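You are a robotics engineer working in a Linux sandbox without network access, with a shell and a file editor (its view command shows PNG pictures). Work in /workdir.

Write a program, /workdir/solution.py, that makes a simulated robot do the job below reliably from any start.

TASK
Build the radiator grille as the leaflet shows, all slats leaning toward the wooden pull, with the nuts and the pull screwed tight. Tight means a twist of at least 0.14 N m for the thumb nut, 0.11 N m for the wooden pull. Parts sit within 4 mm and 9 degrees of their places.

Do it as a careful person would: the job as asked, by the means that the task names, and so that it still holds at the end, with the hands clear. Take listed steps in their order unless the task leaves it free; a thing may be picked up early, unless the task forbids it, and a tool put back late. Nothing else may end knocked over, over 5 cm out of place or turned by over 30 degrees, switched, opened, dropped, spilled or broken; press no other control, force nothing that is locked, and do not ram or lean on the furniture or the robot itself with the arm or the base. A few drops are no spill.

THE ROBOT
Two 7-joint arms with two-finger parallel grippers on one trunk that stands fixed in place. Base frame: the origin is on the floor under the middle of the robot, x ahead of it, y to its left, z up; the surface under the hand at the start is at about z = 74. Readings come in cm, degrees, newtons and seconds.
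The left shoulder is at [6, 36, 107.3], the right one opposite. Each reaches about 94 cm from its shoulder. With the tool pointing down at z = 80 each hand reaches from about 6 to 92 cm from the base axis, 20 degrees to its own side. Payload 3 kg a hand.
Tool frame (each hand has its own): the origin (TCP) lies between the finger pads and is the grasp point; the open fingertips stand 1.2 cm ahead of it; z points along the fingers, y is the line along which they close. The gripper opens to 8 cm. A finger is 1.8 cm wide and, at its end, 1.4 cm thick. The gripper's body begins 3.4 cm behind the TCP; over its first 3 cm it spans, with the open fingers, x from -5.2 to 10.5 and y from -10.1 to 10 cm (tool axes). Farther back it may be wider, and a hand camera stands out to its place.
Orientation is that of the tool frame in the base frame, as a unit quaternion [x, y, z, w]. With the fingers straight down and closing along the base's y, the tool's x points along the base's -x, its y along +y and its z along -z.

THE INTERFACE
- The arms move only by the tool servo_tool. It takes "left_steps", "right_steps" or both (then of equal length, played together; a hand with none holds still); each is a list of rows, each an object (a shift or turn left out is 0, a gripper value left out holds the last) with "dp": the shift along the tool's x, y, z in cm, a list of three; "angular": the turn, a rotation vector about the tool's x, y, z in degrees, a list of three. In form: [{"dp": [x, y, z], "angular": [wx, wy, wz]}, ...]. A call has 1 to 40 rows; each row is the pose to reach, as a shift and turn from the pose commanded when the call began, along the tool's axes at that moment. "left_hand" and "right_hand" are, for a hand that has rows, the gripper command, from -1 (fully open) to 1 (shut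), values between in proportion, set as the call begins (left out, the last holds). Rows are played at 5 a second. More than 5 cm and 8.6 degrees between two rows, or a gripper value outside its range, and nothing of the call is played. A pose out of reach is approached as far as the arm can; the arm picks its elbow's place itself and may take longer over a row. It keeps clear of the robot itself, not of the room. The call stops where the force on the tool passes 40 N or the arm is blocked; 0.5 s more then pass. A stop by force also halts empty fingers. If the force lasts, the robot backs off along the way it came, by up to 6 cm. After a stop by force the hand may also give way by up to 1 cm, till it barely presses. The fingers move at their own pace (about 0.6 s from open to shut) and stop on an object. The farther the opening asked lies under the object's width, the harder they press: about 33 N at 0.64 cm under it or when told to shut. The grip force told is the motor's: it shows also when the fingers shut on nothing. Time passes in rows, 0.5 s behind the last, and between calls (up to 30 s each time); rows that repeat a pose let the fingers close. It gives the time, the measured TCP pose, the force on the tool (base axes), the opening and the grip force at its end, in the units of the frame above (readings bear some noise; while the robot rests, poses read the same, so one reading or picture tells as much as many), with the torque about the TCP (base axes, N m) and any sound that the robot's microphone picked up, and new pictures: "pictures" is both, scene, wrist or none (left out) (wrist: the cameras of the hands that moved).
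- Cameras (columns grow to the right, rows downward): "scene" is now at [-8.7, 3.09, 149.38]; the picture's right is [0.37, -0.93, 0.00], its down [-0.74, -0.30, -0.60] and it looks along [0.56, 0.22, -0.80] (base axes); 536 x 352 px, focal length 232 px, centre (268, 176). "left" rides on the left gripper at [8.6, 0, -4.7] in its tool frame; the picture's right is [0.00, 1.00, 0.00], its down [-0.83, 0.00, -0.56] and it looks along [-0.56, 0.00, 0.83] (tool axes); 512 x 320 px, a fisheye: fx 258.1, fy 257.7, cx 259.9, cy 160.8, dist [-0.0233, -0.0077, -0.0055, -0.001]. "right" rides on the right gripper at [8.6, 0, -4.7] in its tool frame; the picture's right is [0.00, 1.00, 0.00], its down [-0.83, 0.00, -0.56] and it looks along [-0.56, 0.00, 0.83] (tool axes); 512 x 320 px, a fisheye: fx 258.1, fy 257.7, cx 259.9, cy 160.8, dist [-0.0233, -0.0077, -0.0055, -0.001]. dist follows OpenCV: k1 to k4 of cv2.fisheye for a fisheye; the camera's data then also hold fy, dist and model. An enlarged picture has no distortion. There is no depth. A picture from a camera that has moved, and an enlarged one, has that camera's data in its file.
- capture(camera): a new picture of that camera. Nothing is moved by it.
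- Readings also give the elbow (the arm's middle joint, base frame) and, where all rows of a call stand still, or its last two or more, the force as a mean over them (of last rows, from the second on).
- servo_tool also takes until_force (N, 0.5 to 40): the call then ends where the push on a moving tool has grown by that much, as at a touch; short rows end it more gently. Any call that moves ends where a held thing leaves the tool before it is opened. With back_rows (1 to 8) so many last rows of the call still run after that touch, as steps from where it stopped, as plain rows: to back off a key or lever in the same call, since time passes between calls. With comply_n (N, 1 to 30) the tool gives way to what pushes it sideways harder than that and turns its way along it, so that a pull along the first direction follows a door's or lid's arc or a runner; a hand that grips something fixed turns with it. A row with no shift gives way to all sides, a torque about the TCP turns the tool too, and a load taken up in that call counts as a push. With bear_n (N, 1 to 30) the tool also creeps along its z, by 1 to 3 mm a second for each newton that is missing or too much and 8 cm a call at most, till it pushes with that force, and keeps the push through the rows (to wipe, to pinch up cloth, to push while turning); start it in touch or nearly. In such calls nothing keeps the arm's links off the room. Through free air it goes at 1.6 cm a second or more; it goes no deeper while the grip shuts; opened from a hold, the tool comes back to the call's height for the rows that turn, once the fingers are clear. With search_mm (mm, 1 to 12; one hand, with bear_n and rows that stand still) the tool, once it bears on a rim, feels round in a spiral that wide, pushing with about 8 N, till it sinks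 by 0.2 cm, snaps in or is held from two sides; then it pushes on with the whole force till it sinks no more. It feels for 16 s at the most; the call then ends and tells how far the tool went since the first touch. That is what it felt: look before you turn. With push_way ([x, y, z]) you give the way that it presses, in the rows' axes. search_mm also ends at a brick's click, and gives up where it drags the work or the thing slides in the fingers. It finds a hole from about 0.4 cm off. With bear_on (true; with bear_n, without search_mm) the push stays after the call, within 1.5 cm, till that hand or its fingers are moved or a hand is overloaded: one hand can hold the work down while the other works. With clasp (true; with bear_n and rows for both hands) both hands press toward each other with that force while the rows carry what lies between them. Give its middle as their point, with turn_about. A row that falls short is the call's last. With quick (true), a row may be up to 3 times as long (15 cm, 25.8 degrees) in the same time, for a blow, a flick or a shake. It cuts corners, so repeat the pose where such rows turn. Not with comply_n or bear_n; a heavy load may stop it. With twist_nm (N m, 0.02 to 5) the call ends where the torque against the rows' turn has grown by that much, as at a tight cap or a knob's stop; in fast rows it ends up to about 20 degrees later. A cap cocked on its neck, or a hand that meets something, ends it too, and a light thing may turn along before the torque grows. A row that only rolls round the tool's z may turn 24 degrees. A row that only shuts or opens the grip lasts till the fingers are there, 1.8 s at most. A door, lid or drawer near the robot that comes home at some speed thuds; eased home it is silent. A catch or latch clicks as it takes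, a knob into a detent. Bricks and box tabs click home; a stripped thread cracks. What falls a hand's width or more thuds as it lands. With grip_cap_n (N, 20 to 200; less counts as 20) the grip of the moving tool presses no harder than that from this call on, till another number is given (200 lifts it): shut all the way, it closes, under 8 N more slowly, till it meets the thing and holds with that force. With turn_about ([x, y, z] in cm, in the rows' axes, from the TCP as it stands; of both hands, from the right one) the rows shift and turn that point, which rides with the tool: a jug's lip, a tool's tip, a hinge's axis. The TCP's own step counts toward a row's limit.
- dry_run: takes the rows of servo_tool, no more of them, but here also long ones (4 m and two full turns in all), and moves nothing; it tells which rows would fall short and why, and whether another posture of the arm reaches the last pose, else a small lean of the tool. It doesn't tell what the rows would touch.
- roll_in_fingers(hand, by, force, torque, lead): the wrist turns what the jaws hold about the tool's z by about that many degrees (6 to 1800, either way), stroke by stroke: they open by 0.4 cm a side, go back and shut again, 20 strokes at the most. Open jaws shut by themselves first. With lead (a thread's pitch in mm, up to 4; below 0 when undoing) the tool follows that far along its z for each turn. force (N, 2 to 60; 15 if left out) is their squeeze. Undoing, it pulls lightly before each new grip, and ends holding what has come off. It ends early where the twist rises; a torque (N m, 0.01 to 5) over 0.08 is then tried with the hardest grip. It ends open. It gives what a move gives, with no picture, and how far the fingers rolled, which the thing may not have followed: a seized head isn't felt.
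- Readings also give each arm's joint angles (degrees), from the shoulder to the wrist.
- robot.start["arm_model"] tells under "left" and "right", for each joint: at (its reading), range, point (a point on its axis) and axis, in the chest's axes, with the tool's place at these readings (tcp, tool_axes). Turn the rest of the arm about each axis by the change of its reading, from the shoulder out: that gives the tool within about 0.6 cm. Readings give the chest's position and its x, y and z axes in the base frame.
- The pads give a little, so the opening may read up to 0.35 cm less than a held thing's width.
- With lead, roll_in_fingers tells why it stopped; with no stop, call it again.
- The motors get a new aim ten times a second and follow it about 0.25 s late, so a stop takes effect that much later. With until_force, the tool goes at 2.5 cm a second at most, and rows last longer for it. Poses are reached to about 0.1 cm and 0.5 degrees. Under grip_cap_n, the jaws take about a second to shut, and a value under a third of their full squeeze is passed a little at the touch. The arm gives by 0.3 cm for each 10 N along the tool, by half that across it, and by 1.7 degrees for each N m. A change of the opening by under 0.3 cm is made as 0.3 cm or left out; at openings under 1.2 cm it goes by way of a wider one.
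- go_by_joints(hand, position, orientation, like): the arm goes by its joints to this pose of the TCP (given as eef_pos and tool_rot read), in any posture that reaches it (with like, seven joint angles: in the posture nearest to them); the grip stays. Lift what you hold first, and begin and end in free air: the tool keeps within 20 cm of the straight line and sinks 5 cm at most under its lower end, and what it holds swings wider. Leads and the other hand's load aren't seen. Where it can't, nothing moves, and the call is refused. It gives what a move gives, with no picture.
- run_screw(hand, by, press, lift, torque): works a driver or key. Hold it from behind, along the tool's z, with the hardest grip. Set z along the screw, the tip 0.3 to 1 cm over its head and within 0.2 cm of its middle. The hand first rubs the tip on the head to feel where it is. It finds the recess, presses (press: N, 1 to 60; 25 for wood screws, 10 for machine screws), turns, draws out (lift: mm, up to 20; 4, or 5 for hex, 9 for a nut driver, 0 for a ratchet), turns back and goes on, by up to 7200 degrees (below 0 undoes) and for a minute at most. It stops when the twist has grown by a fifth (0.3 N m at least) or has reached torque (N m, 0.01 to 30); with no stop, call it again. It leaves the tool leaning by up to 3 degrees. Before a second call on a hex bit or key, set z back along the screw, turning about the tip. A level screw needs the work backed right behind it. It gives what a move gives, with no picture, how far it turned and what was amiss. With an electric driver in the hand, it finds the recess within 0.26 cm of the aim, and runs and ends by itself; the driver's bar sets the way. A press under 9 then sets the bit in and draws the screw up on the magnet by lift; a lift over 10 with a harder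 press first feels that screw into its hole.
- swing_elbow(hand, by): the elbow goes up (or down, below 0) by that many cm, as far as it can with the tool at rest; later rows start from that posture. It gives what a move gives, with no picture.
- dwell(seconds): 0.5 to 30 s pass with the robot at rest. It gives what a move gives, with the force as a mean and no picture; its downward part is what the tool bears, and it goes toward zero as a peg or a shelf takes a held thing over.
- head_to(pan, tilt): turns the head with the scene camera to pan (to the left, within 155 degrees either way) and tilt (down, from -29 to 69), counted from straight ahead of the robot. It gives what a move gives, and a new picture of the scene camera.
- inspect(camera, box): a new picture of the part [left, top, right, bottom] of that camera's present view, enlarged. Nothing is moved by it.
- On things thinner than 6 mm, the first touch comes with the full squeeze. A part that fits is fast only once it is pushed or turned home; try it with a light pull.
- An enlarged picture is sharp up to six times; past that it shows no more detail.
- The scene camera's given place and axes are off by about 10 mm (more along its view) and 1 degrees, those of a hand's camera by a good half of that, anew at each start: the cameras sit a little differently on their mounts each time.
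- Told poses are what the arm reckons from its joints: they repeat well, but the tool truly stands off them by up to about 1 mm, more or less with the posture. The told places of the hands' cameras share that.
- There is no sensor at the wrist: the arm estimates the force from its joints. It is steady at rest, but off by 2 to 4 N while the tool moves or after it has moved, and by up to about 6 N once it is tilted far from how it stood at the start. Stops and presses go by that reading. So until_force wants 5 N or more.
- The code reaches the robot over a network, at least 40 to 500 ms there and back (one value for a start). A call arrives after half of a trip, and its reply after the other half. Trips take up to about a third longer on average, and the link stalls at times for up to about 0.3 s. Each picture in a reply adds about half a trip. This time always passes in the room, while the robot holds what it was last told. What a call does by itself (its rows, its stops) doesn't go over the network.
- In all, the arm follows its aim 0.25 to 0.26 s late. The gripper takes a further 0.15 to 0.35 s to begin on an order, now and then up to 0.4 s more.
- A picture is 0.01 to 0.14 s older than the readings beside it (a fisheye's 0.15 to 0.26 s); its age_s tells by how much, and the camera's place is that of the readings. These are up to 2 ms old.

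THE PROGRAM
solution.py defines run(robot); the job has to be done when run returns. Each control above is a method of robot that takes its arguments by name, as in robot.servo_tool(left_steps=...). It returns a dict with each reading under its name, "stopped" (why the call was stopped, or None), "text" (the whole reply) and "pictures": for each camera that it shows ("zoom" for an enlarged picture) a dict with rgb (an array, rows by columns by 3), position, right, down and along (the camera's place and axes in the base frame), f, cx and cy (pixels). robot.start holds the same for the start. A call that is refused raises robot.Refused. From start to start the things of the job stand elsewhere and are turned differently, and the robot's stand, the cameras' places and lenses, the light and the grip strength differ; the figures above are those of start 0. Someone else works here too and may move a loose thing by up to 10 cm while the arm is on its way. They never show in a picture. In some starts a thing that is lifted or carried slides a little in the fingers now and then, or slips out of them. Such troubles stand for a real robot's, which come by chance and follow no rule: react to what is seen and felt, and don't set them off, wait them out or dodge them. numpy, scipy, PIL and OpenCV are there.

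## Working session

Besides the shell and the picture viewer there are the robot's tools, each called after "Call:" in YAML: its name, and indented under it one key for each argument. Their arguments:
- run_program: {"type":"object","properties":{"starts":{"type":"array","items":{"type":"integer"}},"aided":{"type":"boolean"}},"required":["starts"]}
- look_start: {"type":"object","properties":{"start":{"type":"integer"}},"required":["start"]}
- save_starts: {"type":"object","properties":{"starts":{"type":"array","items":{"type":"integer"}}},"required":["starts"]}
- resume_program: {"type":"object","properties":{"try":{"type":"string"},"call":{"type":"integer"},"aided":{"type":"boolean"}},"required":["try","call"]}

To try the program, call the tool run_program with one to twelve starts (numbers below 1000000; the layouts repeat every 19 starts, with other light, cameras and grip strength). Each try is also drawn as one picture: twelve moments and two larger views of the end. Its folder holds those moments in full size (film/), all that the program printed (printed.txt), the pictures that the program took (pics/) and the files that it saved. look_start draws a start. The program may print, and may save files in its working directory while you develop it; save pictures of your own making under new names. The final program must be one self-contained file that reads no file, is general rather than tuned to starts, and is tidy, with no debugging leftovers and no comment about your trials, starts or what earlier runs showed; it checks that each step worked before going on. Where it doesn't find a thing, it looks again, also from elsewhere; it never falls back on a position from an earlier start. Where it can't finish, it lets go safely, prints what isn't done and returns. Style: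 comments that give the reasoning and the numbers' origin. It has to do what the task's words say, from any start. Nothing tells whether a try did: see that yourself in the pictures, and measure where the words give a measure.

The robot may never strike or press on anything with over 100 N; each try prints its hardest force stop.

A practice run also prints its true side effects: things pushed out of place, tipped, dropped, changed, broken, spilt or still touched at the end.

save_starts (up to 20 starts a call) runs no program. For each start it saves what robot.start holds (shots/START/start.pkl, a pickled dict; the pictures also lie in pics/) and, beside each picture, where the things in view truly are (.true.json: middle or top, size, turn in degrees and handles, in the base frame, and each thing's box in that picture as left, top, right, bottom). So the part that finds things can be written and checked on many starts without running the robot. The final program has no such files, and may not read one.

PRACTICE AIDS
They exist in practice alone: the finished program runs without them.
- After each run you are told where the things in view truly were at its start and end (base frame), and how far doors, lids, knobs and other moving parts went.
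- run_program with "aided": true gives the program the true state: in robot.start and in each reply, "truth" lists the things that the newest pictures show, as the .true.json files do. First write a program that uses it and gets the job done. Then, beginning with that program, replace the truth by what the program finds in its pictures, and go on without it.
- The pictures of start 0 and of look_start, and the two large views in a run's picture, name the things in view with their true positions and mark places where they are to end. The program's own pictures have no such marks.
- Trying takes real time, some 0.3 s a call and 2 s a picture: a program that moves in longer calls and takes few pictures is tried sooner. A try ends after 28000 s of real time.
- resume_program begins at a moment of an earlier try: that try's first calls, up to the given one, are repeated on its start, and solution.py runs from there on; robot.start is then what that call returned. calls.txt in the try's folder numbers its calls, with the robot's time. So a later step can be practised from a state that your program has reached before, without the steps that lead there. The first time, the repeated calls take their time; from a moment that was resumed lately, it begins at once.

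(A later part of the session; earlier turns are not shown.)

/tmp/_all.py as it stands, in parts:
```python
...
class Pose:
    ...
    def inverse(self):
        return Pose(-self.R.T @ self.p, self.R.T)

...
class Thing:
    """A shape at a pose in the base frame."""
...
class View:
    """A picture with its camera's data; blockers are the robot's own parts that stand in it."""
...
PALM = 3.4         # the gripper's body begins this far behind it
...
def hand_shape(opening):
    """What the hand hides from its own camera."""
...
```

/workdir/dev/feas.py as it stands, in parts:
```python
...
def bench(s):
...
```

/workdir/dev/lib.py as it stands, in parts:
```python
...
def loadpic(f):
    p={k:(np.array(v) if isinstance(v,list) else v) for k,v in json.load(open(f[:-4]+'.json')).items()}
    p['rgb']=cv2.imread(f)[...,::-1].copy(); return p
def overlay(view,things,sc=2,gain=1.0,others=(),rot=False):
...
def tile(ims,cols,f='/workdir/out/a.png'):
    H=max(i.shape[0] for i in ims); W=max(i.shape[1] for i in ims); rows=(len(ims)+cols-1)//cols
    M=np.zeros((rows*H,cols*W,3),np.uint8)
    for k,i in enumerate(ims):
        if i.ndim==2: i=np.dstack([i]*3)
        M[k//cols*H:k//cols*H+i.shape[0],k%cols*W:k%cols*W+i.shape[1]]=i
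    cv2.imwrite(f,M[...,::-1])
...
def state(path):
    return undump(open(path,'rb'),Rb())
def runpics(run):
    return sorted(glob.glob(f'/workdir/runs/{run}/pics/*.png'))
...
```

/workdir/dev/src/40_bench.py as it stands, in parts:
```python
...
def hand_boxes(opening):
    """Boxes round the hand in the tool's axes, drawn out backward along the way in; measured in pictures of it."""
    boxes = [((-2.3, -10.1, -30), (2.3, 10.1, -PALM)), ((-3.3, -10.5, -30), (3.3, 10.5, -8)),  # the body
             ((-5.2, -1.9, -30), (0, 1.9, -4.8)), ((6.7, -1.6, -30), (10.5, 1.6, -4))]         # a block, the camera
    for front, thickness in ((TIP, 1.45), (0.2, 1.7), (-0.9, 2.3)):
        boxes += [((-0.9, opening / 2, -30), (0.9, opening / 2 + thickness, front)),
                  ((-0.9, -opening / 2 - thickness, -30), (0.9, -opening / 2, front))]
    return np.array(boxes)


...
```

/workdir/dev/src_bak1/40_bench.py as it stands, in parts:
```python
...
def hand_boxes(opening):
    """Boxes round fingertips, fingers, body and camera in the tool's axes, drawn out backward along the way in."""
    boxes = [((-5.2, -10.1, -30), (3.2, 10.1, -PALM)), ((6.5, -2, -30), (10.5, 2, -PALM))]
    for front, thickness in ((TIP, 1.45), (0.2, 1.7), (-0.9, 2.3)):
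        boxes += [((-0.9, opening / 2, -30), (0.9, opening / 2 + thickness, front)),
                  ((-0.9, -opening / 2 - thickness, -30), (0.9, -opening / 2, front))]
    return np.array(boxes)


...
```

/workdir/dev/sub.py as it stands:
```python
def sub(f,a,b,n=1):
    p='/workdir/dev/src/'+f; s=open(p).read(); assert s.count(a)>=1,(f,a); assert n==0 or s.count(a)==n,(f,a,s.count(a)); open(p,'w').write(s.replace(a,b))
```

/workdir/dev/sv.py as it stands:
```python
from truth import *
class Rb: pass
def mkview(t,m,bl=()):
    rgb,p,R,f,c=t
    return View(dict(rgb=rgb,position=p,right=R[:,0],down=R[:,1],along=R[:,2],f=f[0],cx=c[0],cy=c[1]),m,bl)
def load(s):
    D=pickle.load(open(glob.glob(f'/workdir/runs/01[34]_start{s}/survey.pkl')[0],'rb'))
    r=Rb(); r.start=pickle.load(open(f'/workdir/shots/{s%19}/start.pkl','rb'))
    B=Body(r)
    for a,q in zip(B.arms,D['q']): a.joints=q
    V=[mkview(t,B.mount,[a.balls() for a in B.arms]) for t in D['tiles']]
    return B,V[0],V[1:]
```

```bash
cd /workdir/dev; python3 - <<'E'
from sub import sub
sub('40_bench.py','''    """Boxes round fingertips, fingers, body and camera in the tool's axes, drawn out backward along the way in."""
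    boxes = [((-5.2, -10.1, -30), (3.2, 10.1, -PALM)), ((6.5, -2, -30), (10.5, 2, -PALM))]
''','''    """Boxes round the hand in the tool's axes, drawn out backward along the way in; measured in pictures of it."""
    boxes = [((-2.3, -10.1, -30), (2.3, 10.1, -PALM)), ((-3.3, -10.5, -30), (3.3, 10.5, -8)),  # the body
             ((-5.2, -1.9, -30), (0, 1.9, -4.8)), ((6.7, -1.6, -30), (10.5, 1.6, -4))]         # a block, the camera
''')
E
(nohup python3 feas.py 19 20 34 35 27 > /tmp/feas1.txt 2>&1 &) ; cd ../runs; ls 025_start3; grep -n "choose.*strip" 025_start3/log.txt | head -1; awk '/choose.*strip/{f=1} f' 025_start3/log.txt | cut -c1-210 | head -150
```

```text
calls.txt
film
film.png
log.txt
pics
printed.txt
s312.pkl
s332.pkl
s352.pkl
s372.pkl
s426.pkl
s446.pkl
s500.pkl
s521.pkl
s565.pkl
s602.pkl
s654.pkl
s67.pkl
s723.pkl
s771.pkl
s87.pkl
solution.py
t671.pkl
trace.txt
93:choose left strip [ 50.4  -17.56  75.2 ] -2 place [62.75 12.08 78.4 ] 89 cost 1.93
choose left strip [ 50.4  -17.56  75.2 ] -2 place [62.75 12.08 78.4 ] 89 cost 1.93
  sight 1.0 [ 50.31 -17.4   75.2 ] 177.69 moved [0.18 0.01]
  sight 1.0 [ 50.32 -17.38  75.2 ] 177.68 moved [0.03 0.02]
  load [1.   0.88] frame moved [0.01 0.15] -0.29 slid [0.   0.06 0.01] [-0.03  0.13  0.13]
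  short 0.07 0.12 [-0.9  0.7  4.8]
  confirm 0.97 [-0.03 -0.01  0.05] 0.21
choose left strip [ 50.62 -12.17  75.2 ] 178 place [47.96 12.57 78.4 ] 89 cost 7.3
  sight 1.0 [ 50.5  -12.05  75.2 ] -2.31 moved [0.17 0.02]
  sight 1.0 [ 50.5  -12.06  75.2 ] -2.35 moved [0.01 0.04]
  load [1.   0.84] frame moved [-0.03  0.05] 0.14 slid [-0.02  0.04 -0.01] [-0.02  0.14 -0.15]
  short 0.04 0.07 [-0.7  1.4  4.2]
  confirm 0.97 [-0.01  0.    0.07] 0.36
choose left nut [ 46.68 -24.61  74.  ] 146 place [47.6  -3.63 79.2 ] 89 cost 1.24
  sight 1.0 [ 46.5 -24.4  74. ] -40.61 moved [0.27 6.25]
  sight 0.94 [ 46.51 -24.4   74.  ] -40.6 moved [0.01 0.  ]
  load [0.94 0.86] frame moved [-0.02  0.04] 0.01 slid [0.06 0.03 0.01] [-0.01 -0.36 -0.  ]
   [servo_tool 601s] stopped in row 11 (left hand): the force on the tool changed by as much as was asked; the commanded pose now lies on the row's line, as far along as the tool got
  short 0.08 0.56 [-1.2  0.6  3.9]
  confirm 0.98 [-0.03 -0.01  0.08] 0.24
  turns 6.57 stroke 270.0 613.9
   [servo_tool 618s] stopped in row 6 (left hand): the torque grew by the amount asked; the commanded pose is now the measured one
   [roll_in_fingers 630s] fingers rolled: 150.0 | strokes: 2
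   [roll_in_fingers 641s] fingers rolled: 150.0 | strokes: 2
   [roll_in_fingers 653s] fingers rolled: 150.0 | strokes: 2
   [roll_in_fingers 664s] fingers rolled: 150.0 | strokes: 2
   [roll_in_fingers 676s] fingers rolled: 150.0 | strokes: 2
   [roll_in_fingers 687s] fingers rolled: 150.0 | strokes: 2
   [roll_in_fingers 700s] fingers rolled: 150.0 | strokes: 2
   [roll_in_fingers 711s] fingers rolled: 150.0 | strokes: 2
   [roll_in_fingers 724s] fingers rolled: 150.0 | strokes: 2
   [roll_in_fingers 735s] fingers rolled: 150.0 | strokes: 2
   [roll_in_fingers 747s] fingers rolled: 150.0 | strokes: 2
   [roll_in_fingers 758s] fingers rolled: 150.0 | strokes: 2
   [roll_in_fingers 770s] fingers rolled: 150.0 | strokes: 2
   [roll_in_fingers 795s] fingers rolled: 85.0 | strokes: 4 | stopped: the twist at the wrist rose to the torque asked for
  confirm 0.98 [0.04 0.   0.04] 0.08
choose left nut [ 44.8  -30.31  74.  ] -29 place [62.21 -3.89 79.2 ] 89 cost 1.37
  sight 0.99 [ 44.74 -30.07  74.  ] 149.49 moved [0.25 1.23]
  sight 0.97 [ 44.77 -30.09  74.  ] 149.48 moved [0.04 0.  ]
  load [0.97 0.81] frame moved [0.02 0.02] -0.04 slid [ 0.04  0.   -0.01] [0.   0.31 0.  ]
  short 0.05 0.6 [-0.1 -1.1  2.4]
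  confirm 0.99 [0.03 0.12 0.06] 0.24
  turns 6.42 stroke 270.0 839.9
   [servo_tool 846s] stopped in row 11 (left hand): the torque grew by the amount asked; the commanded pose is now the measured one
   [roll_in_fingers 859s] fingers rolled: 150.0 | strokes: 2
   [roll_in_fingers 870s] fingers rolled: 150.0 | strokes: 2
   [roll_in_fingers 882s] fingers rolled: 150.0 | strokes: 2
   [roll_in_fingers 894s] fingers rolled: 150.0 | strokes: 2
   [roll_in_fingers 905s] fingers rolled: 150.0 | strokes: 2
   [roll_in_fingers 917s] fingers rolled: 150.0 | strokes: 2
   [roll_in_fingers 929s] fingers rolled: 150.0 | strokes: 2
   [roll_in_fingers 940s] fingers rolled: 150.0 | strokes: 2
   [roll_in_fingers 952s] fingers rolled: 150.0 | strokes: 2
   [roll_in_fingers 964s] fingers rolled: 150.0 | strokes: 2
   [roll_in_fingers 976s] fingers rolled: 150.0 | strokes: 2
   [roll_in_fingers 988s] fingers rolled: 150.0 | strokes: 2
   [roll_in_fingers 999s] fingers rolled: 150.0 | strokes: 2
   [roll_in_fingers 1015s] fingers rolled: 22.0 | strokes: 2 | stopped: the twist at the wrist rose to the torque asked for
  confirm 0.89 [-0.    0.02 -0.01] 0.2
choose right nut [ 56.01 -27.14  74.  ] -32 place [48.05 28.97 79.2 ] -92 cost 1.69
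  sight 0.97 [ 56.02 -27.06  74.  ] 150.61 moved [0.08 2.19]
  sight 0.93 [ 56.03 -27.06  74.  ] 150.61 moved [0.01 0.  ]
  load [0.93 0.84] frame moved [ 0.08 -0.08] -0.33 slid [-0.06 -0.06  0.02] [ 0.01 -0.42 -0.  ]
  short 0.07 0.69 [-0.6  2.6  3.6]
  confirm 1.0 [0.03 0.02 0.04] 0.33
  turns 6.18 stroke 270.0 1062.4
   [roll_in_fingers 1124s] fingers rolled: 150.0 | strokes: 2
   [roll_in_fingers 1136s] fingers rolled: 150.0 | strokes: 2
   [roll_in_fingers 1148s] fingers rolled: 150.0 | strokes: 2
   [roll_in_fingers 1168s] fingers rolled: 107.0 | strokes: 3 | stopped: the twist at the wrist rose to the torque asked for
  confirm 0.96 [0.03 0.01 0.02] 0.09
somehow left nut [68.55 13.31 74.  ] tool z [-0.21  0.01 -0.98] width 2.2 then False cost 10.1
  sight 0.99 [68.58 13.39 74.  ] 0.15 moved [0.09 2.6 ]
  sight 0.98 [68.6 13.4 74. ] 0.14 moved [0.02 0.  ]
set down nut [39.   0.  73.9] 0.14 cost 10.08
   [servo_tool 1210s] stopped in row 16 (left hand): the force on the tool changed by as much as was asked; the commanded pose now lies on the row's line, as far along as the tool got
choose left nut [39.   0.  73.9] -180 place [63.08 28.52 79.2 ] 89 cost 5.07
  sight 0.99 [39.09 -0.01 73.9 ] -2.63 moved [0.09 2.78]
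  sight 0.93 [39.13  0.02 73.9 ] -2.63 moved [0.06 0.  ]
  load [0.99 0.86] frame moved [-0.16  0.1 ] -0.28 slid [ 0.12  0.05 -0.07] [-0.01 -0.46  0.  ]
  short 0.05 0.64 [-0.7  0.   2.9]
  confirm 0.97 [-0.02  0.01  0.01] 0.28
   [servo_tool 1250s] left hand out of reach, approached as far as the arm can: row 4 (row 4: joint 7 at its end (1 is at the shoulder); short by 0.1 cm and 24.0 degrees)
  turns 5.91 stroke 270.0 1255.7
   [servo_tool 1270s] stopped in row 7 (left hand): the torque grew by the amount asked; the commanded pose is now the measured one
   [roll_in_fingers 1280s] fingers rolled: 150.0 | strokes: 2
   [roll_in_fingers 1292s] fingers rolled: 150.0 | strokes: 2
   [roll_in_fingers 1304s] fingers rolled: 150.0 | strokes: 2
   [roll_in_fingers 1315s] fingers rolled: 150.0 | strokes: 2
   [roll_in_fingers 1326s] fingers rolled: 150.0 | strokes: 2
   [roll_in_fingers 1338s] fingers rolled: 150.0 | strokes: 2
   [roll_in_fingers 1350s] fingers rolled: 150.0 | strokes: 2
   [roll_in_fingers 1361s] fingers rolled: 150.0 | strokes: 2
   [roll_in_fingers 1373s] fingers rolled: 150.0 | strokes: 2
   [roll_in_fingers 1384s] fingers rolled: 150.0 | strokes: 2
   [roll_in_fingers 1396s] fingers rolled: 150.0 | strokes: 2
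   [roll_in_fingers 1425s] fingers rolled: 108.0 | strokes: 4 | stopped: the twist at the wrist rose to the torque asked for
  confirm 1.0 [ 0.    0.02 -0.02] 0.11
somehow right pull [ 78.14 -23.16  75.1 ] tool z [-0. -0. -1.] width 2.2 then True cost 0.09
  sight 0.99 [ 78.34 -23.16  75.1 ] 84.9 moved [0.2  2.33]
  sight 0.96 [ 78.35 -23.16  75.1 ] 84.91 moved [0.01 0.01]
hand over [54.  0. 90.] cost 0.94
  load [0.35] frame moved [0. 0.] 0.0 slid [-0.04 -0.04 -0.07] [ 0.    0.04 -0.01]
TROUBLE 1458.9 the pull has shifted in the fingers
set down pull [36.31 -2.76 75.1 ] -5.09 cost 2.36
survey: grille 0.89 [55.15 12.55 74.  ] -91.46
somehow left pull [36.34 -2.45 75.1 ] tool z [-0.  0. -1.] width 2.2 then True cost 0.21
  sight 0.96 [36.29 -2.45 75.1 ] -0.73 moved [0.05 2.17]
  sight 0.96 [36.28 -2.45 75.1 ] -0.75 moved [0.02 0.01]
hand over [54.  0. 90.] cost 0.94
  load [0.89] frame moved [0. 0.] 0.0 slid [-0.05  0.04  0.13] [-0.01 -0.94 -0.02]
  load [0.88 0.8 ] frame moved [0.04 0.04] -0.06 slid [-0.11  0.03  0.08] [-0.03  0.15  0.01]
  short 0.16 0.94 [ 0.5 -0.4  7. ]
  short 0.05 0.76 [-0.1  0.6  1.5]
  confirm 0.88 [ 0.08 -0.06 -0.22] 0.49
  turns 5.08 stroke 270.0 1558.5
   [servo_tool 1592s] stopped in row 12 (right hand): the torque grew by the amount asked; the commanded pose is now the measured one
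   [roll_in_fingers 1604s] fingers rolled: 150.0 | strokes: 2
   [roll_in_fingers 1616s] fingers rolled: 150.0 | strokes: 2
   [roll_in_fingers 1628s] fingers rolled: 150.0 | strokes: 2
   [roll_in_fingers 1639s] fingers rolled: 150.0 | strokes: 2
   [roll_in_fingers 1651s] fingers rolled: 150.0 | strokes: 2
   [roll_in_fingers 1663s] fingers rolled: 150.0 | strokes: 2
   [roll_in_fingers 1674s] fingers rolled: 150.0 | strokes: 2
   [roll_in_fingers 1692s] fingers rolled: 42.0 | strokes: 2 | stopped: the twist at the wrist rose to the torque asked for
  confirm 0.88 [-0.01  0.01 -0.01] 0.21
```

View /workdir/runs/025_start3/film.png

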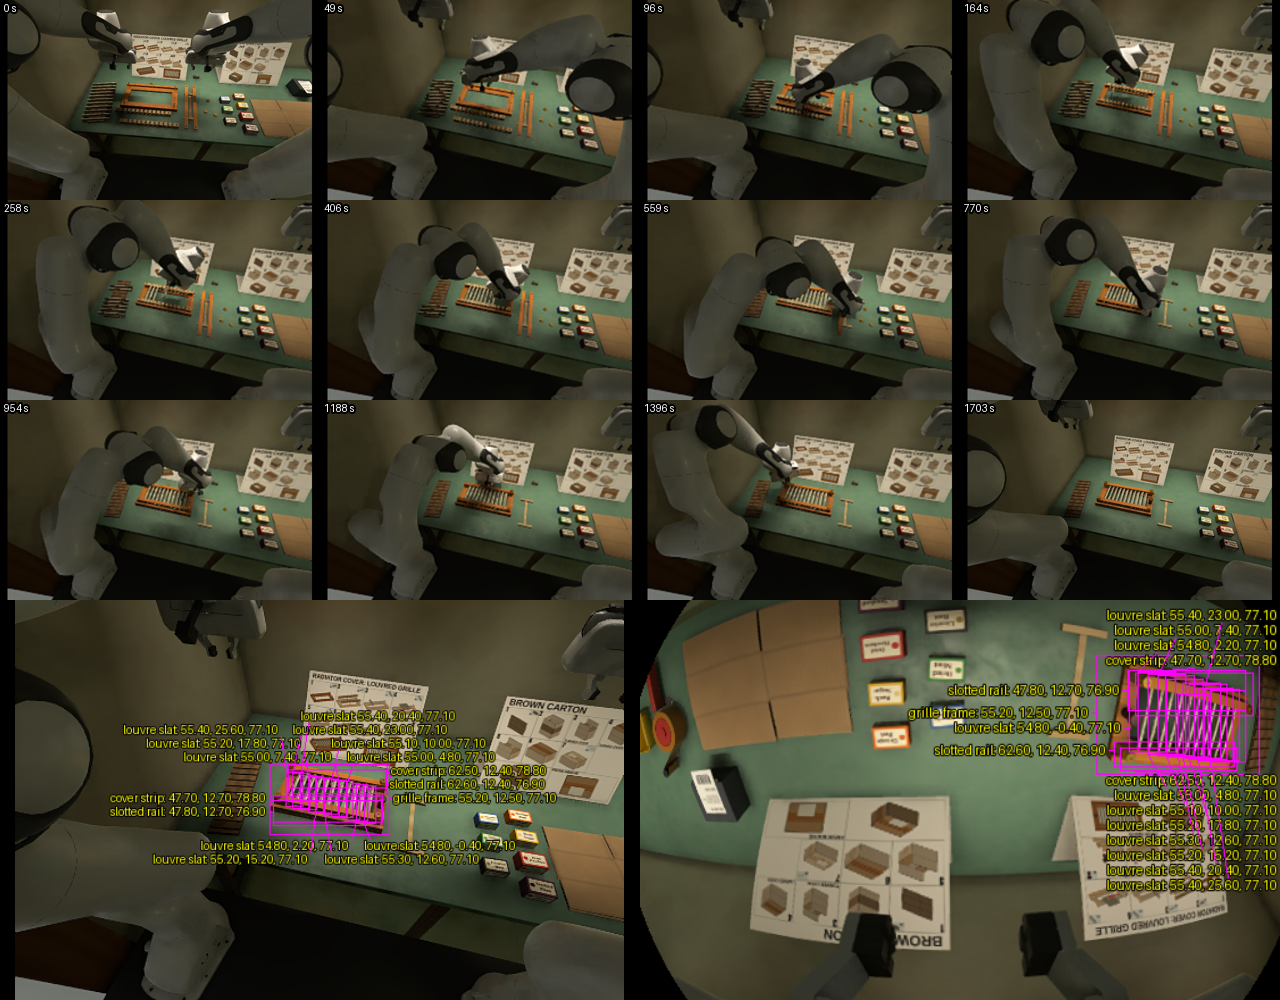

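```bash
cd /workdir/runs; echo == 10; cut -c1-230 025_start10/trace.txt | awk '/choose.*rail/{n++} n>=1' | head -120
```

```text
== 10
choose right rail [33.33 22.52 74.  ] -95 place [49.33  9.4  75.4 ] -81 cost 3.05
61 right travel [33.24 21.42 88.  ] cost 0.7275874656135728 [[ 61.  29.   4. 108.  -2.  43. -19.]]
76    servo 1 [33.24 21.47 88.01] err [0.   0.05 0.01] [-0.08  0.08  0.15] F [ 0.8  0.6 -0.9] w 3.04 0.0
  sight 0.96 [33.34 22.49 74.  ] -94.84 moved [0.02 0.05]
80    servo 5 [33.38 23.36 79.45] err [-0.04 -0.03 -0.05] [-0.08  0.08  0.1 ] F [ 0.2  0.4 -0.1] w 3.04 0.1
  sight 0.96 [33.37 22.51 74.  ] -94.86 moved [0.03 0.01]
83    servo 10 [33.46 23.36 77.02] err [ 0.02 -0.04  0.02] [-0.08  0.08  0.09] F [1.3 1.2 1. ] w 3.04 0.1
85    servo 1 [33.44 23.46 77.02] err [-0.    0.06  0.02] [-0.16  0.01  0.09] F [1.3 1.3 1.1] w 2.15 34.3
86    servo 6 [33.45 23.37 87.96] err [ 0.01 -0.03 -0.04] [-0.08  0.08  0.09] F [ 1.5  1.  -2.5] w 2.15 33.5
86 right travel [49.19 10.29 88.  ] cost 0.3203946117474456 [[ 44.  28.   3. 109.  -2.  43. -51.]]
  load [0.69 0.96] frame moved [ 0.01 -0.01] -0.05 slid [-0.08 -0.06  0.04] [ 0.01 -3.78 -0.52]
91    servo 3 [49.12 10.45 83.82] err [0.01 0.   0.03] [ 0.05 -0.22  0.03] F [ 1.8 -0.9  0.4] w 2.15 33.8
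   [servo_tool 93s] stopped in row 10 (right hand): the force on the tool changed by as much as was asked; the commanded pose now lies on the row's line, as far along as the tool got
93    servo 29 [49.16 10.46 83.11] err [0.05 0.01 4.67] [ 0.04 -0.06  0.03] F [ 2.1 -2.   0.6] w 2.15 34.2
  short 4.67 4.72 [ 2.1 -2.   0.6]
98    servo 21 [49.13 10.47 82.94] err [ 0.01  0.03 -0.02] [-0.05  0.02  0.19] F [ 0.2 -0.1 -2.3] w 2.15 34.1
   [servo_tool 100s] stopped in row 8 (right hand): the force on the tool changed by as much as was asked; the commanded pose now lies on the row's line, as far along as the tool got
100    servo 24 [49.17 10.43 82.32] err [ 0.06 -0.02  3.88] [-0.03 -0.31  0.19] F [ 1.   0.2 -1.6] w 2.15 33.9
  short 3.88 3.93 [ 1.   0.2 -1.6]
105    servo 21 [49.03 10.55 82.27] err [-0.09  0.12  0.11] [-0.21  0.01  0.18] F [ 0.6  1.4 -2.9] w 2.15 34.0
   [servo_tool 108s] stopped in row 10 (right hand): the force on the tool changed by as much as was asked; the commanded pose now lies on the row's line, as far along as the tool got
108    servo 20 [49.07 10.42 81.28] err [-0.04 -0.03  2.84] [-0.3   0.08  0.25] F [ 0.8  0.2 -1.5] w 2.15 33.9
  short 2.84 2.89 [ 0.8  0.2 -1.5]
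113    servo 21 [49.05 10.48 81.12] err [-0.07  0.06 -0.  ] [-0.11 -0.23  0.02] F [-0.2  2.5  0.6] w 2.15 34.1
   [servo_tool 116s] stopped in row 15 (right hand): the force on the tool changed by as much as was asked; the commanded pose now lies on the row's line, as far along as the tool got
116    servo 15 [49.06 10.45 78.84] err [-0.05  0.    0.4 ] [ 0.03  0.11 -0.06] F [ 1.   1.1 -0.1] w 2.15 33.3
  short 0.4 0.45 [ 1.   1.1 -0.1]
121    servo 21 [49.01 10.62 78.78] err [-0.11  0.19  0.09] [0.11 0.03 0.1 ] F [-1.3 -0.8  3.1] w 2.15 33.7
   [servo_tool 123s] stopped in row 2 (right hand): the force on the tool changed by as much as was asked; the commanded pose now lies on the row's line, as far along as the tool got
123    servo 2 [48.99 10.52 78.79] err [-0.12  0.07  0.35] [0.11 0.03 0.1 ] F [ 0.5  0.2 -0.1] w 2.15 33.7
  short 0.38 0.4 [ 0.5  0.2 -0.1]
128    servo 21 [49.03 10.51 78.72] err [-0.09  0.09  0.18] [0.19 0.12 0.11] F [-1.4  1.4  2.1] w 2.15 33.8
129    servo 2 [49.03 10.48 78.72] err [-0.08  0.03  0.28] [0.19 0.12 0.11] F [-0.2  0.8  3.3] w 2.15 34.3
  short 0.29 0.33 [-0.2  0.8  3.3]
133    servo 21 [48.99 10.61 78.61] err [-0.13  0.17  0.32] [0.18 0.12 0.19] F [0.1 0.4 3.7] w 2.15 33.8
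TROUBLE 133.4 the rail stays 0.3 cm above its place
set down rail [33.01  9.17 74.  ] -94.86 cost 1.21
137    servo 6 [49.02 11.11 88.06] err [-0.03  0.03  0.06] [0.02 0.11 0.1 ] F [ 0.4  0.  -2. ] w 2.15 33.9
137 right travel [33.15 10.97 88.  ] cost 0.3790608171846991 [[ 55.  17.   5. 126.  -4.  40. -21.]]
140    servo 5 [33.07 10.4  80.01] err [-0.   -0.05  0.02] [ 0.02  0.12 -0.1 ] F [ 0.5  0.3 -0.3] w 2.15 33.6
   [servo_tool 144s] stopped in row 16 (right hand): the force on the tool changed by as much as was asked; the commanded pose now lies on the row's line, as far along as the tool got
144    servo 16 [33.05 10.3  77.21] err [0.   0.05 0.22] [ 0.02  0.12 -0.1 ] F [0.  0.3 1.5] w 2.15 34.1
146    servo 1 [33.05 10.31 77.21] err [ 0.    0.05 -0.  ] [ 0.03  0.12 -0.26] F [0.1 0.4 1.4] w 2.97 0.2
147    servo 2 [33.12 10.45 80.16] err [ 0.05 -0.01 -0.04] [ 0.02  0.12 -0.1 ] F [ 1.   0.6 -1.1] w 2.97 0.0
148    servo 5 [33.15 10.98 88.02] err [0.   0.01 0.02] [ 0.1   0.03 -0.1 ] F [ 0.7  0.2 -1.2] w 2.97 0.0
148 right travel [ 48. -36. 124.] cost 0.5541859462971137 [[  3. -25.  -3. 119.  -1.  86.   1.]]
survey: grille 0.96 [56.68 10.56 74.  ] -81.8
choose right rail [39.64  9.89 74.  ] -88 place [64.   11.62 75.4 ] -82 cost 3.06
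152 right travel [39.69  8.79 88.  ] cost 0.7285149082487516 [[ 47.  18.   6. 125.  -3.  36. -37.]]
157    servo 1 [39.68  8.82 88.  ] err [-0.01  0.03  0.  ] [-0.08  0.08  0.23] F [ 0.5 -0.6 -0.5] w 2.97 0.1
  sight 0.96 [39.62  9.91 74.  ] -87.65 moved [0.03 0.01]
160    servo 5 [39.56 10.82 79.5 ] err [-0.02  0.02 -0.  ] [-0.08  0.08  0.24] F [ 1.7 -1.5  1.6] w 2.97 0.0
  sight 0.99 [39.64  9.92 74.  ] -87.68 moved [0.02 0.03]
164    servo 10 [39.64 10.8  77.02] err [ 0.04 -0.02  0.02] [-0.08  0.08  0.21] F [ 1.1 -0.3 -1.2] w 2.97 0.1
165    servo 1 [39.64 10.8  77.03] err [ 0.04 -0.02  0.03] [-0.16 -0.    0.21] F [ 0.9  0.2 -0.4] w 2.15 33.7
167    servo 6 [39.62 10.84 87.97] err [ 0.02  0.02 -0.03] [-0.16 -0.    0.21] F [ 1.6 -1.3 -1.9] w 2.15 33.6
167 right travel [63.88 12.51 88.  ] cost 0.49510013821470694 [[ 38.  50.   3.  71.  -3.  59. -57.]]
  load [0.68 0.97] frame moved [-0.01 -0.02] 0.01 slid [ 0.03 -0.08 -0.05] [ 0.02 -0.2  -0.7 ]
172    servo 3 [63.83 12.51 83.75] err [-0.01  0.   -0.02] [0.32 0.14 0.08] F [-0.5  1.2 -0.5] w 2.15 34.4
   [servo_tool 174s] stopped in row 12 (right hand): the force on the tool changed by as much as was asked; the commanded pose now lies on the row's line, as far along as the tool got
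174    servo 29 [63.87 12.53 82.66] err [0.03 0.02 4.24] [ 0.11 -0.44  0.  ] F [-0.3  0.6  1. ] w 2.15 34.0
  short 4.24 4.29 [-0.3  0.6  1. ]
179    servo 21 [63.79 12.53 82.47] err [-0.05  0.02 -0.04] [0.08 0.04 0.33] F [ 0.7  0.7 -1.5] w 2.15 34.0
184    servo 22 [63.79 12.49 78.47] err [-0.05 -0.02  0.05] [0.21 0.54 0.17] F [1.  1.6 0.8] w 2.15 33.9
  short 0.07 0.1 [1.  1.6 0.8]
186    servo 1 [63.79 12.48 78.37] err [-0.05 -0.03 -0.05] [-0.    0.12  0.17] F [1.  0.7 0.4] w 2.97 0.1
186    servo 2 [63.82 12.5  81.4 ] err [-0.02 -0.02 -0.02] [0.08 0.04 0.17] F [ 1.7  0.1 -0.7] w 2.97 0.0
188    servo 4 [64.14 10.6  87.96] err [ 0.02  0.04 -0.05] [0.08 0.04 0.17] F [ 0.3  0.1 -2.3] w 2.97 0.1
  confirm 0.93 [ 0.    0.01 -0.  ] 0.27
choose right rail [33.11  9.21 74.  ] -95 place [49.42  9.65 75.4 ] -82 cost 3.09
189 right travel [33.01  8.12 88.  ] cost 0.7050038611757945 [[ 54.  13.   4. 134.  -2.  33. -25.]]
193    servo 1 [33.01  8.09 88.  ] err [ 0.   -0.03  0.  ] [-0.08 -0.08  0.21] F [ 1.7 -0.5 -0.3] w 2.97 0.0
  sight 0.95 [33.12  9.22 74.  ] -95.27 moved [0.01 0.03]
196    servo 5 [33.19 10.07 79.47] err [-0.01 -0.05 -0.03] [-0.08 -0.08  0.24] F [0.7 0.7 0.3] w 2.97 0.1
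  sight 0.96 [33.12  9.23 74.  ] -95.3 moved [0.01 0.03]
200    servo 10 [33.23 10.19 77.01] err [0.03 0.07 0.01] [-0.09 -0.24  0.21] F [ 0.9 -0.3 -0.5] w 2.97 0.0
201    servo 1 [33.24 10.11 77.03] err [ 0.04 -0.01  0.03] [-0.01 -0.16  0.21] F [ 1.4 -0.4 -0.8] w 2.15 33.9
203    servo 6 [33.19 10.1  87.99] err [-0.01 -0.02 -0.01] [-0.08 -0.08  0.21] F [ 0.8 -0.8 -2.4] w 2.15 33.4
203 right travel [49.31 10.54 88.  ] cost 0.32883090225990286 [[ 44.  29.   3. 108.  -2.  43. -49.]]
  load [0.67 0.94] frame moved [0.02 0.04] 0.04 slid [-0.02 -0.07 -0.06] [ 0.01 -0.1  -0.59]
209    servo 3 [49.33 10.57 83.76] err [ 0.02  0.02 -0.01] [-0.06 -0.02 -0.21] F [ 2.1 -0.1 -1.3] w 2.15 34.0
   [servo_tool 212s] stopped in row 14 (right hand): the force on the tool changed by as much as was asked; the commanded pose now lies on the row's line, as far along as the tool got
212    servo 29 [49.38 10.5  81.92] err [ 0.07 -0.05  3.5 ] [-0.11 -0.43 -0.14] F [ 1.3 -0.2  1.1] w 2.15 33.6
  short 3.5 3.55 [ 1.3 -0.2  1.1]
217    servo 21 [49.24 10.59 81.91] err [-0.07  0.04  0.13] [-0.21 -0.19  0.11] F [-0.9 -1.2  3.2] w 2.15 34.3
   [servo_tool 219s] stopped in row 5 (right hand): the force on the tool changed by as much as was asked; the commanded pose now lies on the row's line, as far along as the tool got
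219    servo 18 [49.24 10.59 81.91] err [-0.07  0.04  3.49] [-0.05 -0.18  0.11] F [ 1.5  1.1 -0.2] w 2.15 34.1
  short 3.49 3.54 [ 1.5  1.1 -0.2]
224    servo 21 [49.25 10.59 81.91] err [-0.06  0.04  0.28] [0.01 0.22 0.27] F [-2.   0.   2.9] w 2.15 33.8
   [servo_tool 225s] stopped in row 5 (right hand): the force on the tool changed by as much as was asked; the commanded pose now lies on the row's line, as far along as the tool got
225    servo 17 [49.25 10.59 81.91] err [-0.06  0.04  3.49] [0.26 0.16 0.27] F [0.5 1.2 0.5] w 2.15 33.8
  short 3.49 3.54 [0.5 1.2 0.5]
230    servo 21 [49.26 10.59 81.92] err [-0.05  0.04  0.44] [-0.07  0.3   0.27] F [-2.1  0.1  4.2] w 2.15 34.0
   [servo_tool 232s] stopped in row 5 (right hand): the force on the tool changed by as much as was asked; the commanded pose now lies on the row's line, as far along as the tool got
232    servo 16 [49.25 10.58 81.91] err [-0.06  0.03  3.49] [0.01 0.22 0.27] F [0.9 1.6 0.7] w 2.15 34.5
  short 3.49 3.54 [0.9 1.6 0.7]
237    servo 21 [49.19 10.64 81.92] err [-0.12  0.09  0.59] [-0.07  0.14  0.44] F [-1.1  2.3  2.2] w 2.15 34.1
   [servo_tool 238s] stopped in row 4 (right hand): the force on the tool changed by as much as was asked; the commanded pose now lies on the row's line, as far along as the tool got
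238    servo 16 [49.19 10.64 81.92] err [-0.12  0.09  3.5 ] [-0.15  0.21  0.44] F [ 0.2  2.4 -0.2] w 2.15 33.9
  short 3.5 3.55 [ 0.2  2.4 -0.2]
243    servo 21 [49.22 10.63 81.92] err [-0.09  0.08  0.74] [0.1  0.15 0.6 ] F [-1.6  1.5  2.3] w 2.15 34.0
   [servo_tool 245s] stopped in row 5 (right hand): the force on the tool changed by as much as was asked; the commanded pose now lies on the row's line, as far along as the tool got
245    servo 15 [49.22 10.63 81.92] err [-0.09  0.08  3.5 ] [-0.06  0.14  0.6 ] F [ 1.4  0.5 -0.5] w 2.15 34.0
  short 3.5 3.55 [ 1.4  0.5 -0.5]
250    servo 21 [49.19 10.7  81.92] err [-0.12  0.15  0.89] [-0.07  0.14  0.44] F [-1.8  3.4  3.3] w 2.15 34.2
TROUBLE 249.7 the rail stays 3.5 cm above its place
set down rail [39.02  9.17 74.  ] -95.3 cost 1.52
253    servo 4 [49.34 10.49 88.73] err [ 0.03 -0.06  0.73] [-0.37 -0.2   0.11] F [  0.6  -0.8 -10.2] w 2.18 33.9
253 right travel [39.08 10.04 88.  ] cost 0.3111985895456376 [[ 53.  19.   2. 124.  -1.  37. -29.]]
256    servo 5 [39.09 10.14 80.66] err [0.01 0.09 0.69] [ 0.74 -0.06  0.21] F [-1.1 -2.9 13.4] w 2.15 33.7
   [servo_tool 257s] stopped in row 5 (right hand): the force on the tool changed by as much as was asked; the commanded pose now lies on the row's line, as far along as the tool got
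257    servo 16 [39.11 10.11 80.65] err [0.03 0.06 3.68] [ 1.3  -0.33  0.54] F [ 0.2 -1.2  1.2] w 2.15 33.6
259    servo 1 [39.06 10.08 80.65] err [-0.02  0.03  0.68] [-0.06  0.15  0.05] F [ 0.2  0.  -0.1] w 3.04 0.1
260    servo 2 [39.06 10.03 83.68] err [-0.02 -0.01  0.71] [-0.14  0.07  0.05] F [ 1.2 -0.1 -0.1] w 3.04 0.0
261    servo 3 [39.09 10.05 88.67] err [0.01 0.01 0.67] [ 0.01 -0.1   0.05] F [ 0.9  0.4 -0.7] w 3.04 0.0
261 right travel [ 48. -36. 124.] cost 0.5743142069496122 [[  3. -25.  -3. 119.  -1.  86.   1.]]
survey: grille 0.1 [56.69 10.64 74.  ] -81.76
TROUBLE 264.3 the frame isn't to be seen
survey: grille 0.1 [56.67 10.7  74.  ] -81.63
TROUBLE 264.3 the frame isn't to be seen
```

View /workdir/runs/025_start10/film.png

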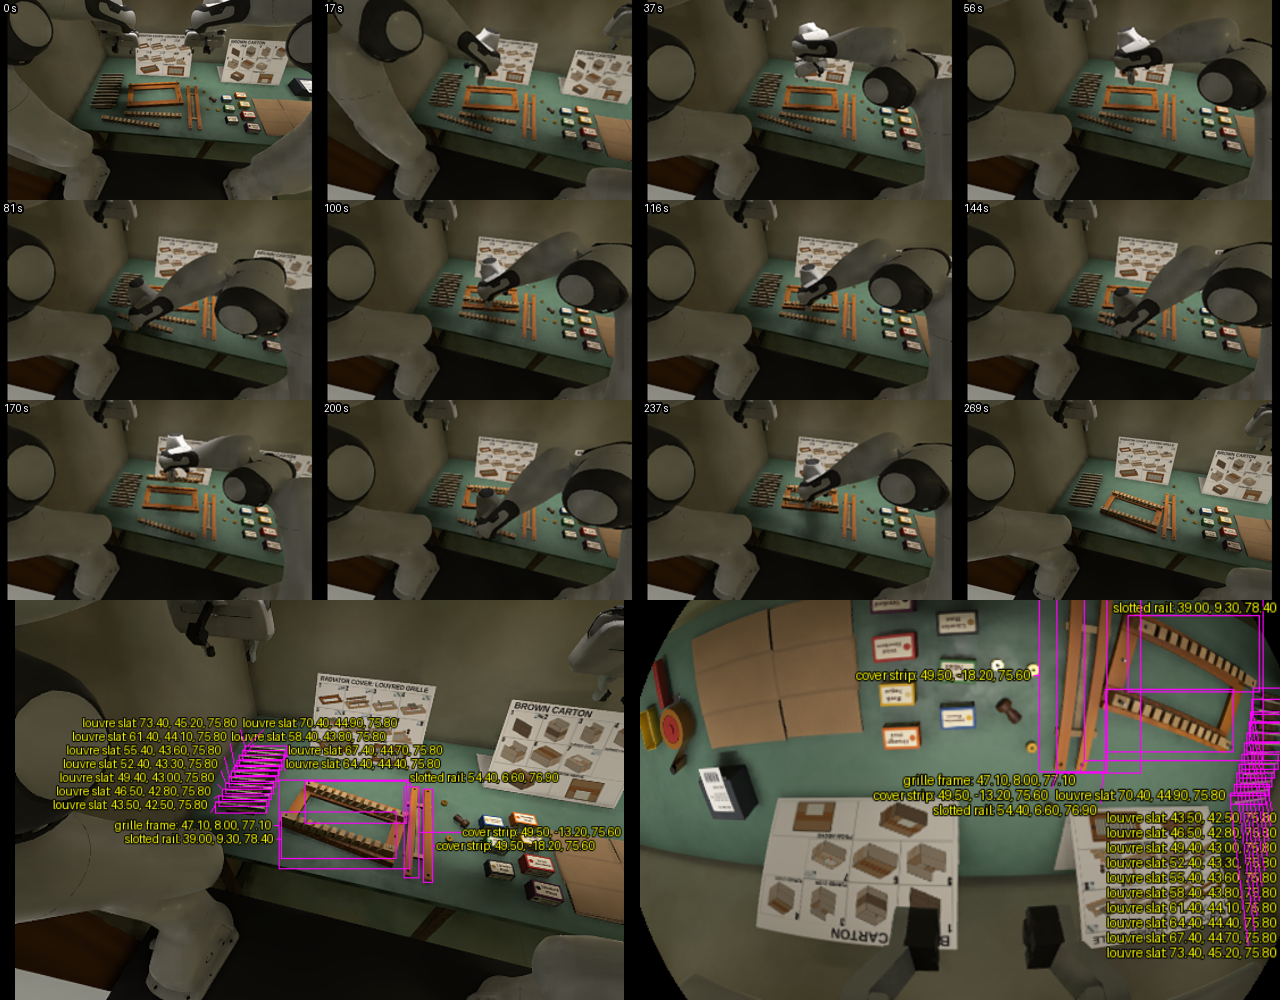

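```bash
cd /workdir/runs; grep -h -A4 "choose.*rail" 025_start[239]/log.txt | grep -E "load|choose" | cut -c1-150; grep -n -E "capture|inspect" 025_start10/calls.txt | sed -n 20,40p | cut -c1-150; ls 025_start10/pics | tail -42 | grep png | tr '\n' ' '; ls 025_start10/*.pkl; grep -E "share|room" 025_start10/log.txt
```

```text
choose right rail [38.89 19.95 74.  ] -90 place [45.59 22.03 75.4 ] -92 cost 3.03
  load [0.98 0.98] frame moved [ 0.04 -0.1 ] -0.01 slid [ 0.06  0.03 -0.02] [0.01 0.09 0.12]
choose right rail [32.56 27.92 74.  ] -98 place [60.41 21.52 75.4 ] -92 cost 3.05
  load [0.98 0.94] frame moved [ 0.   -0.08] -0.03 slid [ 0.01  0.02 -0.02] [0.01 0.18 0.01]
choose right rail [34.52 10.4  74.  ] -91 place [47.99 12.28 75.4 ] -91 cost 3.08
  load [0.93 1.  ] frame moved [ 0.06 -0.04] -0.11 slid [ 0.02 -0.09 -0.05] [ 0.   -0.06 -0.23]
choose right rail [42.27 15.3  74.  ] -91 place [62.91 11.89 75.4 ] -91 cost 6.81
  load [0.97 0.97] frame moved [-0.06  0.02] 0.07 slid [ 0.06 -0.1  -0.07] [ 0.01  0.15 -0.3 ]
choose right rail [30.52 21.05 74.  ] -89 place [45.74 22.51 75.4 ] -89 cost 3.05
  load [0.96 0.98] frame moved [ 0.02 -0.06] -0.08 slid [ 0.04  0.07 -0.02] [-0.01 -0.04  0.17]
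choose left rail [35.78 25.03 74.  ] 87 place [60.6  22.69 75.4 ] 91 cost 9.66
  load [0.92 0.91] frame moved [-0.    0.03] 0.04 slid [ 0.04 -0.02  0.19] [0.   0.5  0.07]
52:52 80.7 s capture
58:58 89.3 s capture
73:73 134.7 s capture
83:83 152.1 s inspect
84:84 152.3 s inspect
85:85 152.5 s inspect
86:86 152.7 s inspect
90:90 157.8 s inspect
93:93 160.8 s capture
99:99 170.2 s capture
108:108 189.2 s capture
112:112 194.2 s inspect
115:115 197.2 s capture
121:121 206.5 s capture
136:136 250.9 s capture
146:146 264.4 s inspect
147:147 264.6 s inspect
148:148 264.9 s inspect
149:149 265.1 s inspect
150:150 265.5 s inspect
151:151 265.7 s inspect
165_right.png 176_zoom.png 177_zoom.png 178_zoom.png 179_zoom.png 180_zoom.png 181_zoom.png 182_zoom.png 183_zoom.png 184_zoom.png 185_zoom.png 186_zoom.png 187_zoom.png 188_zoom.png 189_zoom.png 190_zoom.png 191_zoom.png 192_zoom.png 193_zoom.png 194_zoom.png 195_zoom.png 025_start10/s108.pkl
025_start10/t134.pkl
025_start10/t149.pkl
025_start10/t153.pkl
025_start10/t157.pkl
025_start10/t161.pkl
025_start10/t165.pkl
025_start10/t71.pkl
room 26.25 57.75 [(array([ 74.32, -59.23]), 0), (array([76.7 ,  6.31]), 1)]
left 5 share 0.95 mount [-0.46  0.29  0.24] [0.27 0.03 0.32] frame [56.62 10.72 74.  ] 99.38
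right 5 share 0.99 mount [-0.72 -0.21 -1.18] [ 0.63  0.16 -0.01] frame [56.64 10.59 74.  ] -80.73
scene share 0.96 [-0.51  0.01  0.52] [0.37 0.1  0.07]
room 27.0 58.25 [(array([ 74.94, -59.04]), 0), (array([77.53,  6.79]), 1)]
```

```bash
cd /workdir/dev; ls ../runs/025_start10/pics/*.png | xargs -n1 basename | tr '\n' ' '; ./r <<'E'
F=state('/workdir/runs/025_start10/t134.pkl'); a=F.body.right
print(a.hold.p, np.degrees(Rotation.from_matrix((a.hold@a.grip.pose).R).as_rotvec()))
fs=[f for f in runpics('025_start10') if f.endswith('right.png')]
print(fs)
ims=[]
for f in [x for x in fs if os.path.basename(x)[:3] in ('121','122','123','124','125','126')][:1]+[x for x in fs if os.path.basename(x)[:3] in ('136','137','138','139','140','141')][:1]:
    P=loadpic(f); V=View(P,a.mount)
    tool=V.told@a.told_camera.inverse()
    a.load.pose=tool@a.hold
    V.blockers=[Thing('hand',hand_shape(2.15),tool)]
    ims.append(overlay(V,[a.load,F.bench.frame],3,1.3))
tile(ims,1)
E
```

```text
000_left.png 000_right.png 000_scene.png 003_scene.png 005_zoom.png 006_zoom.png 007_zoom.png 008_zoom.png 012_zoom.png 016_zoom.png 019_zoom.png 023_zoom.png 027_zoom.png 032_zoom.png 036_zoom.png 039_zoom.png 043_zoom.png 047_zoom.png 051_zoom.png 052_zoom.png 053_zoom.png 054_zoom.png 059_zoom.png 063_right.png 070_right.png 091_right.png 103_zoom.png 104_zoom.png 105_zoom.png 106_zoom.png 110_zoom.png 114_right.png 121_right.png 132_right.png 136_zoom.png 139_right.png 146_right.png 165_right.png 176_zoom.png 177_zoom.png 178_zoom.png 179_zoom.png 180_zoom.png 181_zoom.png 182_zoom.png 183_zoom.png 184_zoom.png 185_zoom.png 186_zoom.png 187_zoom.png 188_zoom.png 189_zoom.png 190_zoom.png 191_zoom.png 192_zoom.png 193_zoom.png 194_zoom.png 195_zoom.png [ 0.881 -0.033  2.972] [ 0.02   0.063 -0.805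]
['/workdir/runs/025_start10/pics/000_right.png', '/workdir/runs/025_start10/pics/063_right.png', '/workdir/runs/025_start10/pics/070_right.png', '/workdir/runs/025_start10/pics/091_right.png', '/workdir/runs/025_start10/pics/114_right.png', '/workdir/runs/025_start10/pics/121_right.png', '/workdir/runs/025_start10/pics/132_right.png', '/workdir/runs/025_start10/pics/139_right.png', '/workdir/runs/025_start10/pics/146_right.png', '/workdir/runs/025_start10/pics/165_right.png']
```

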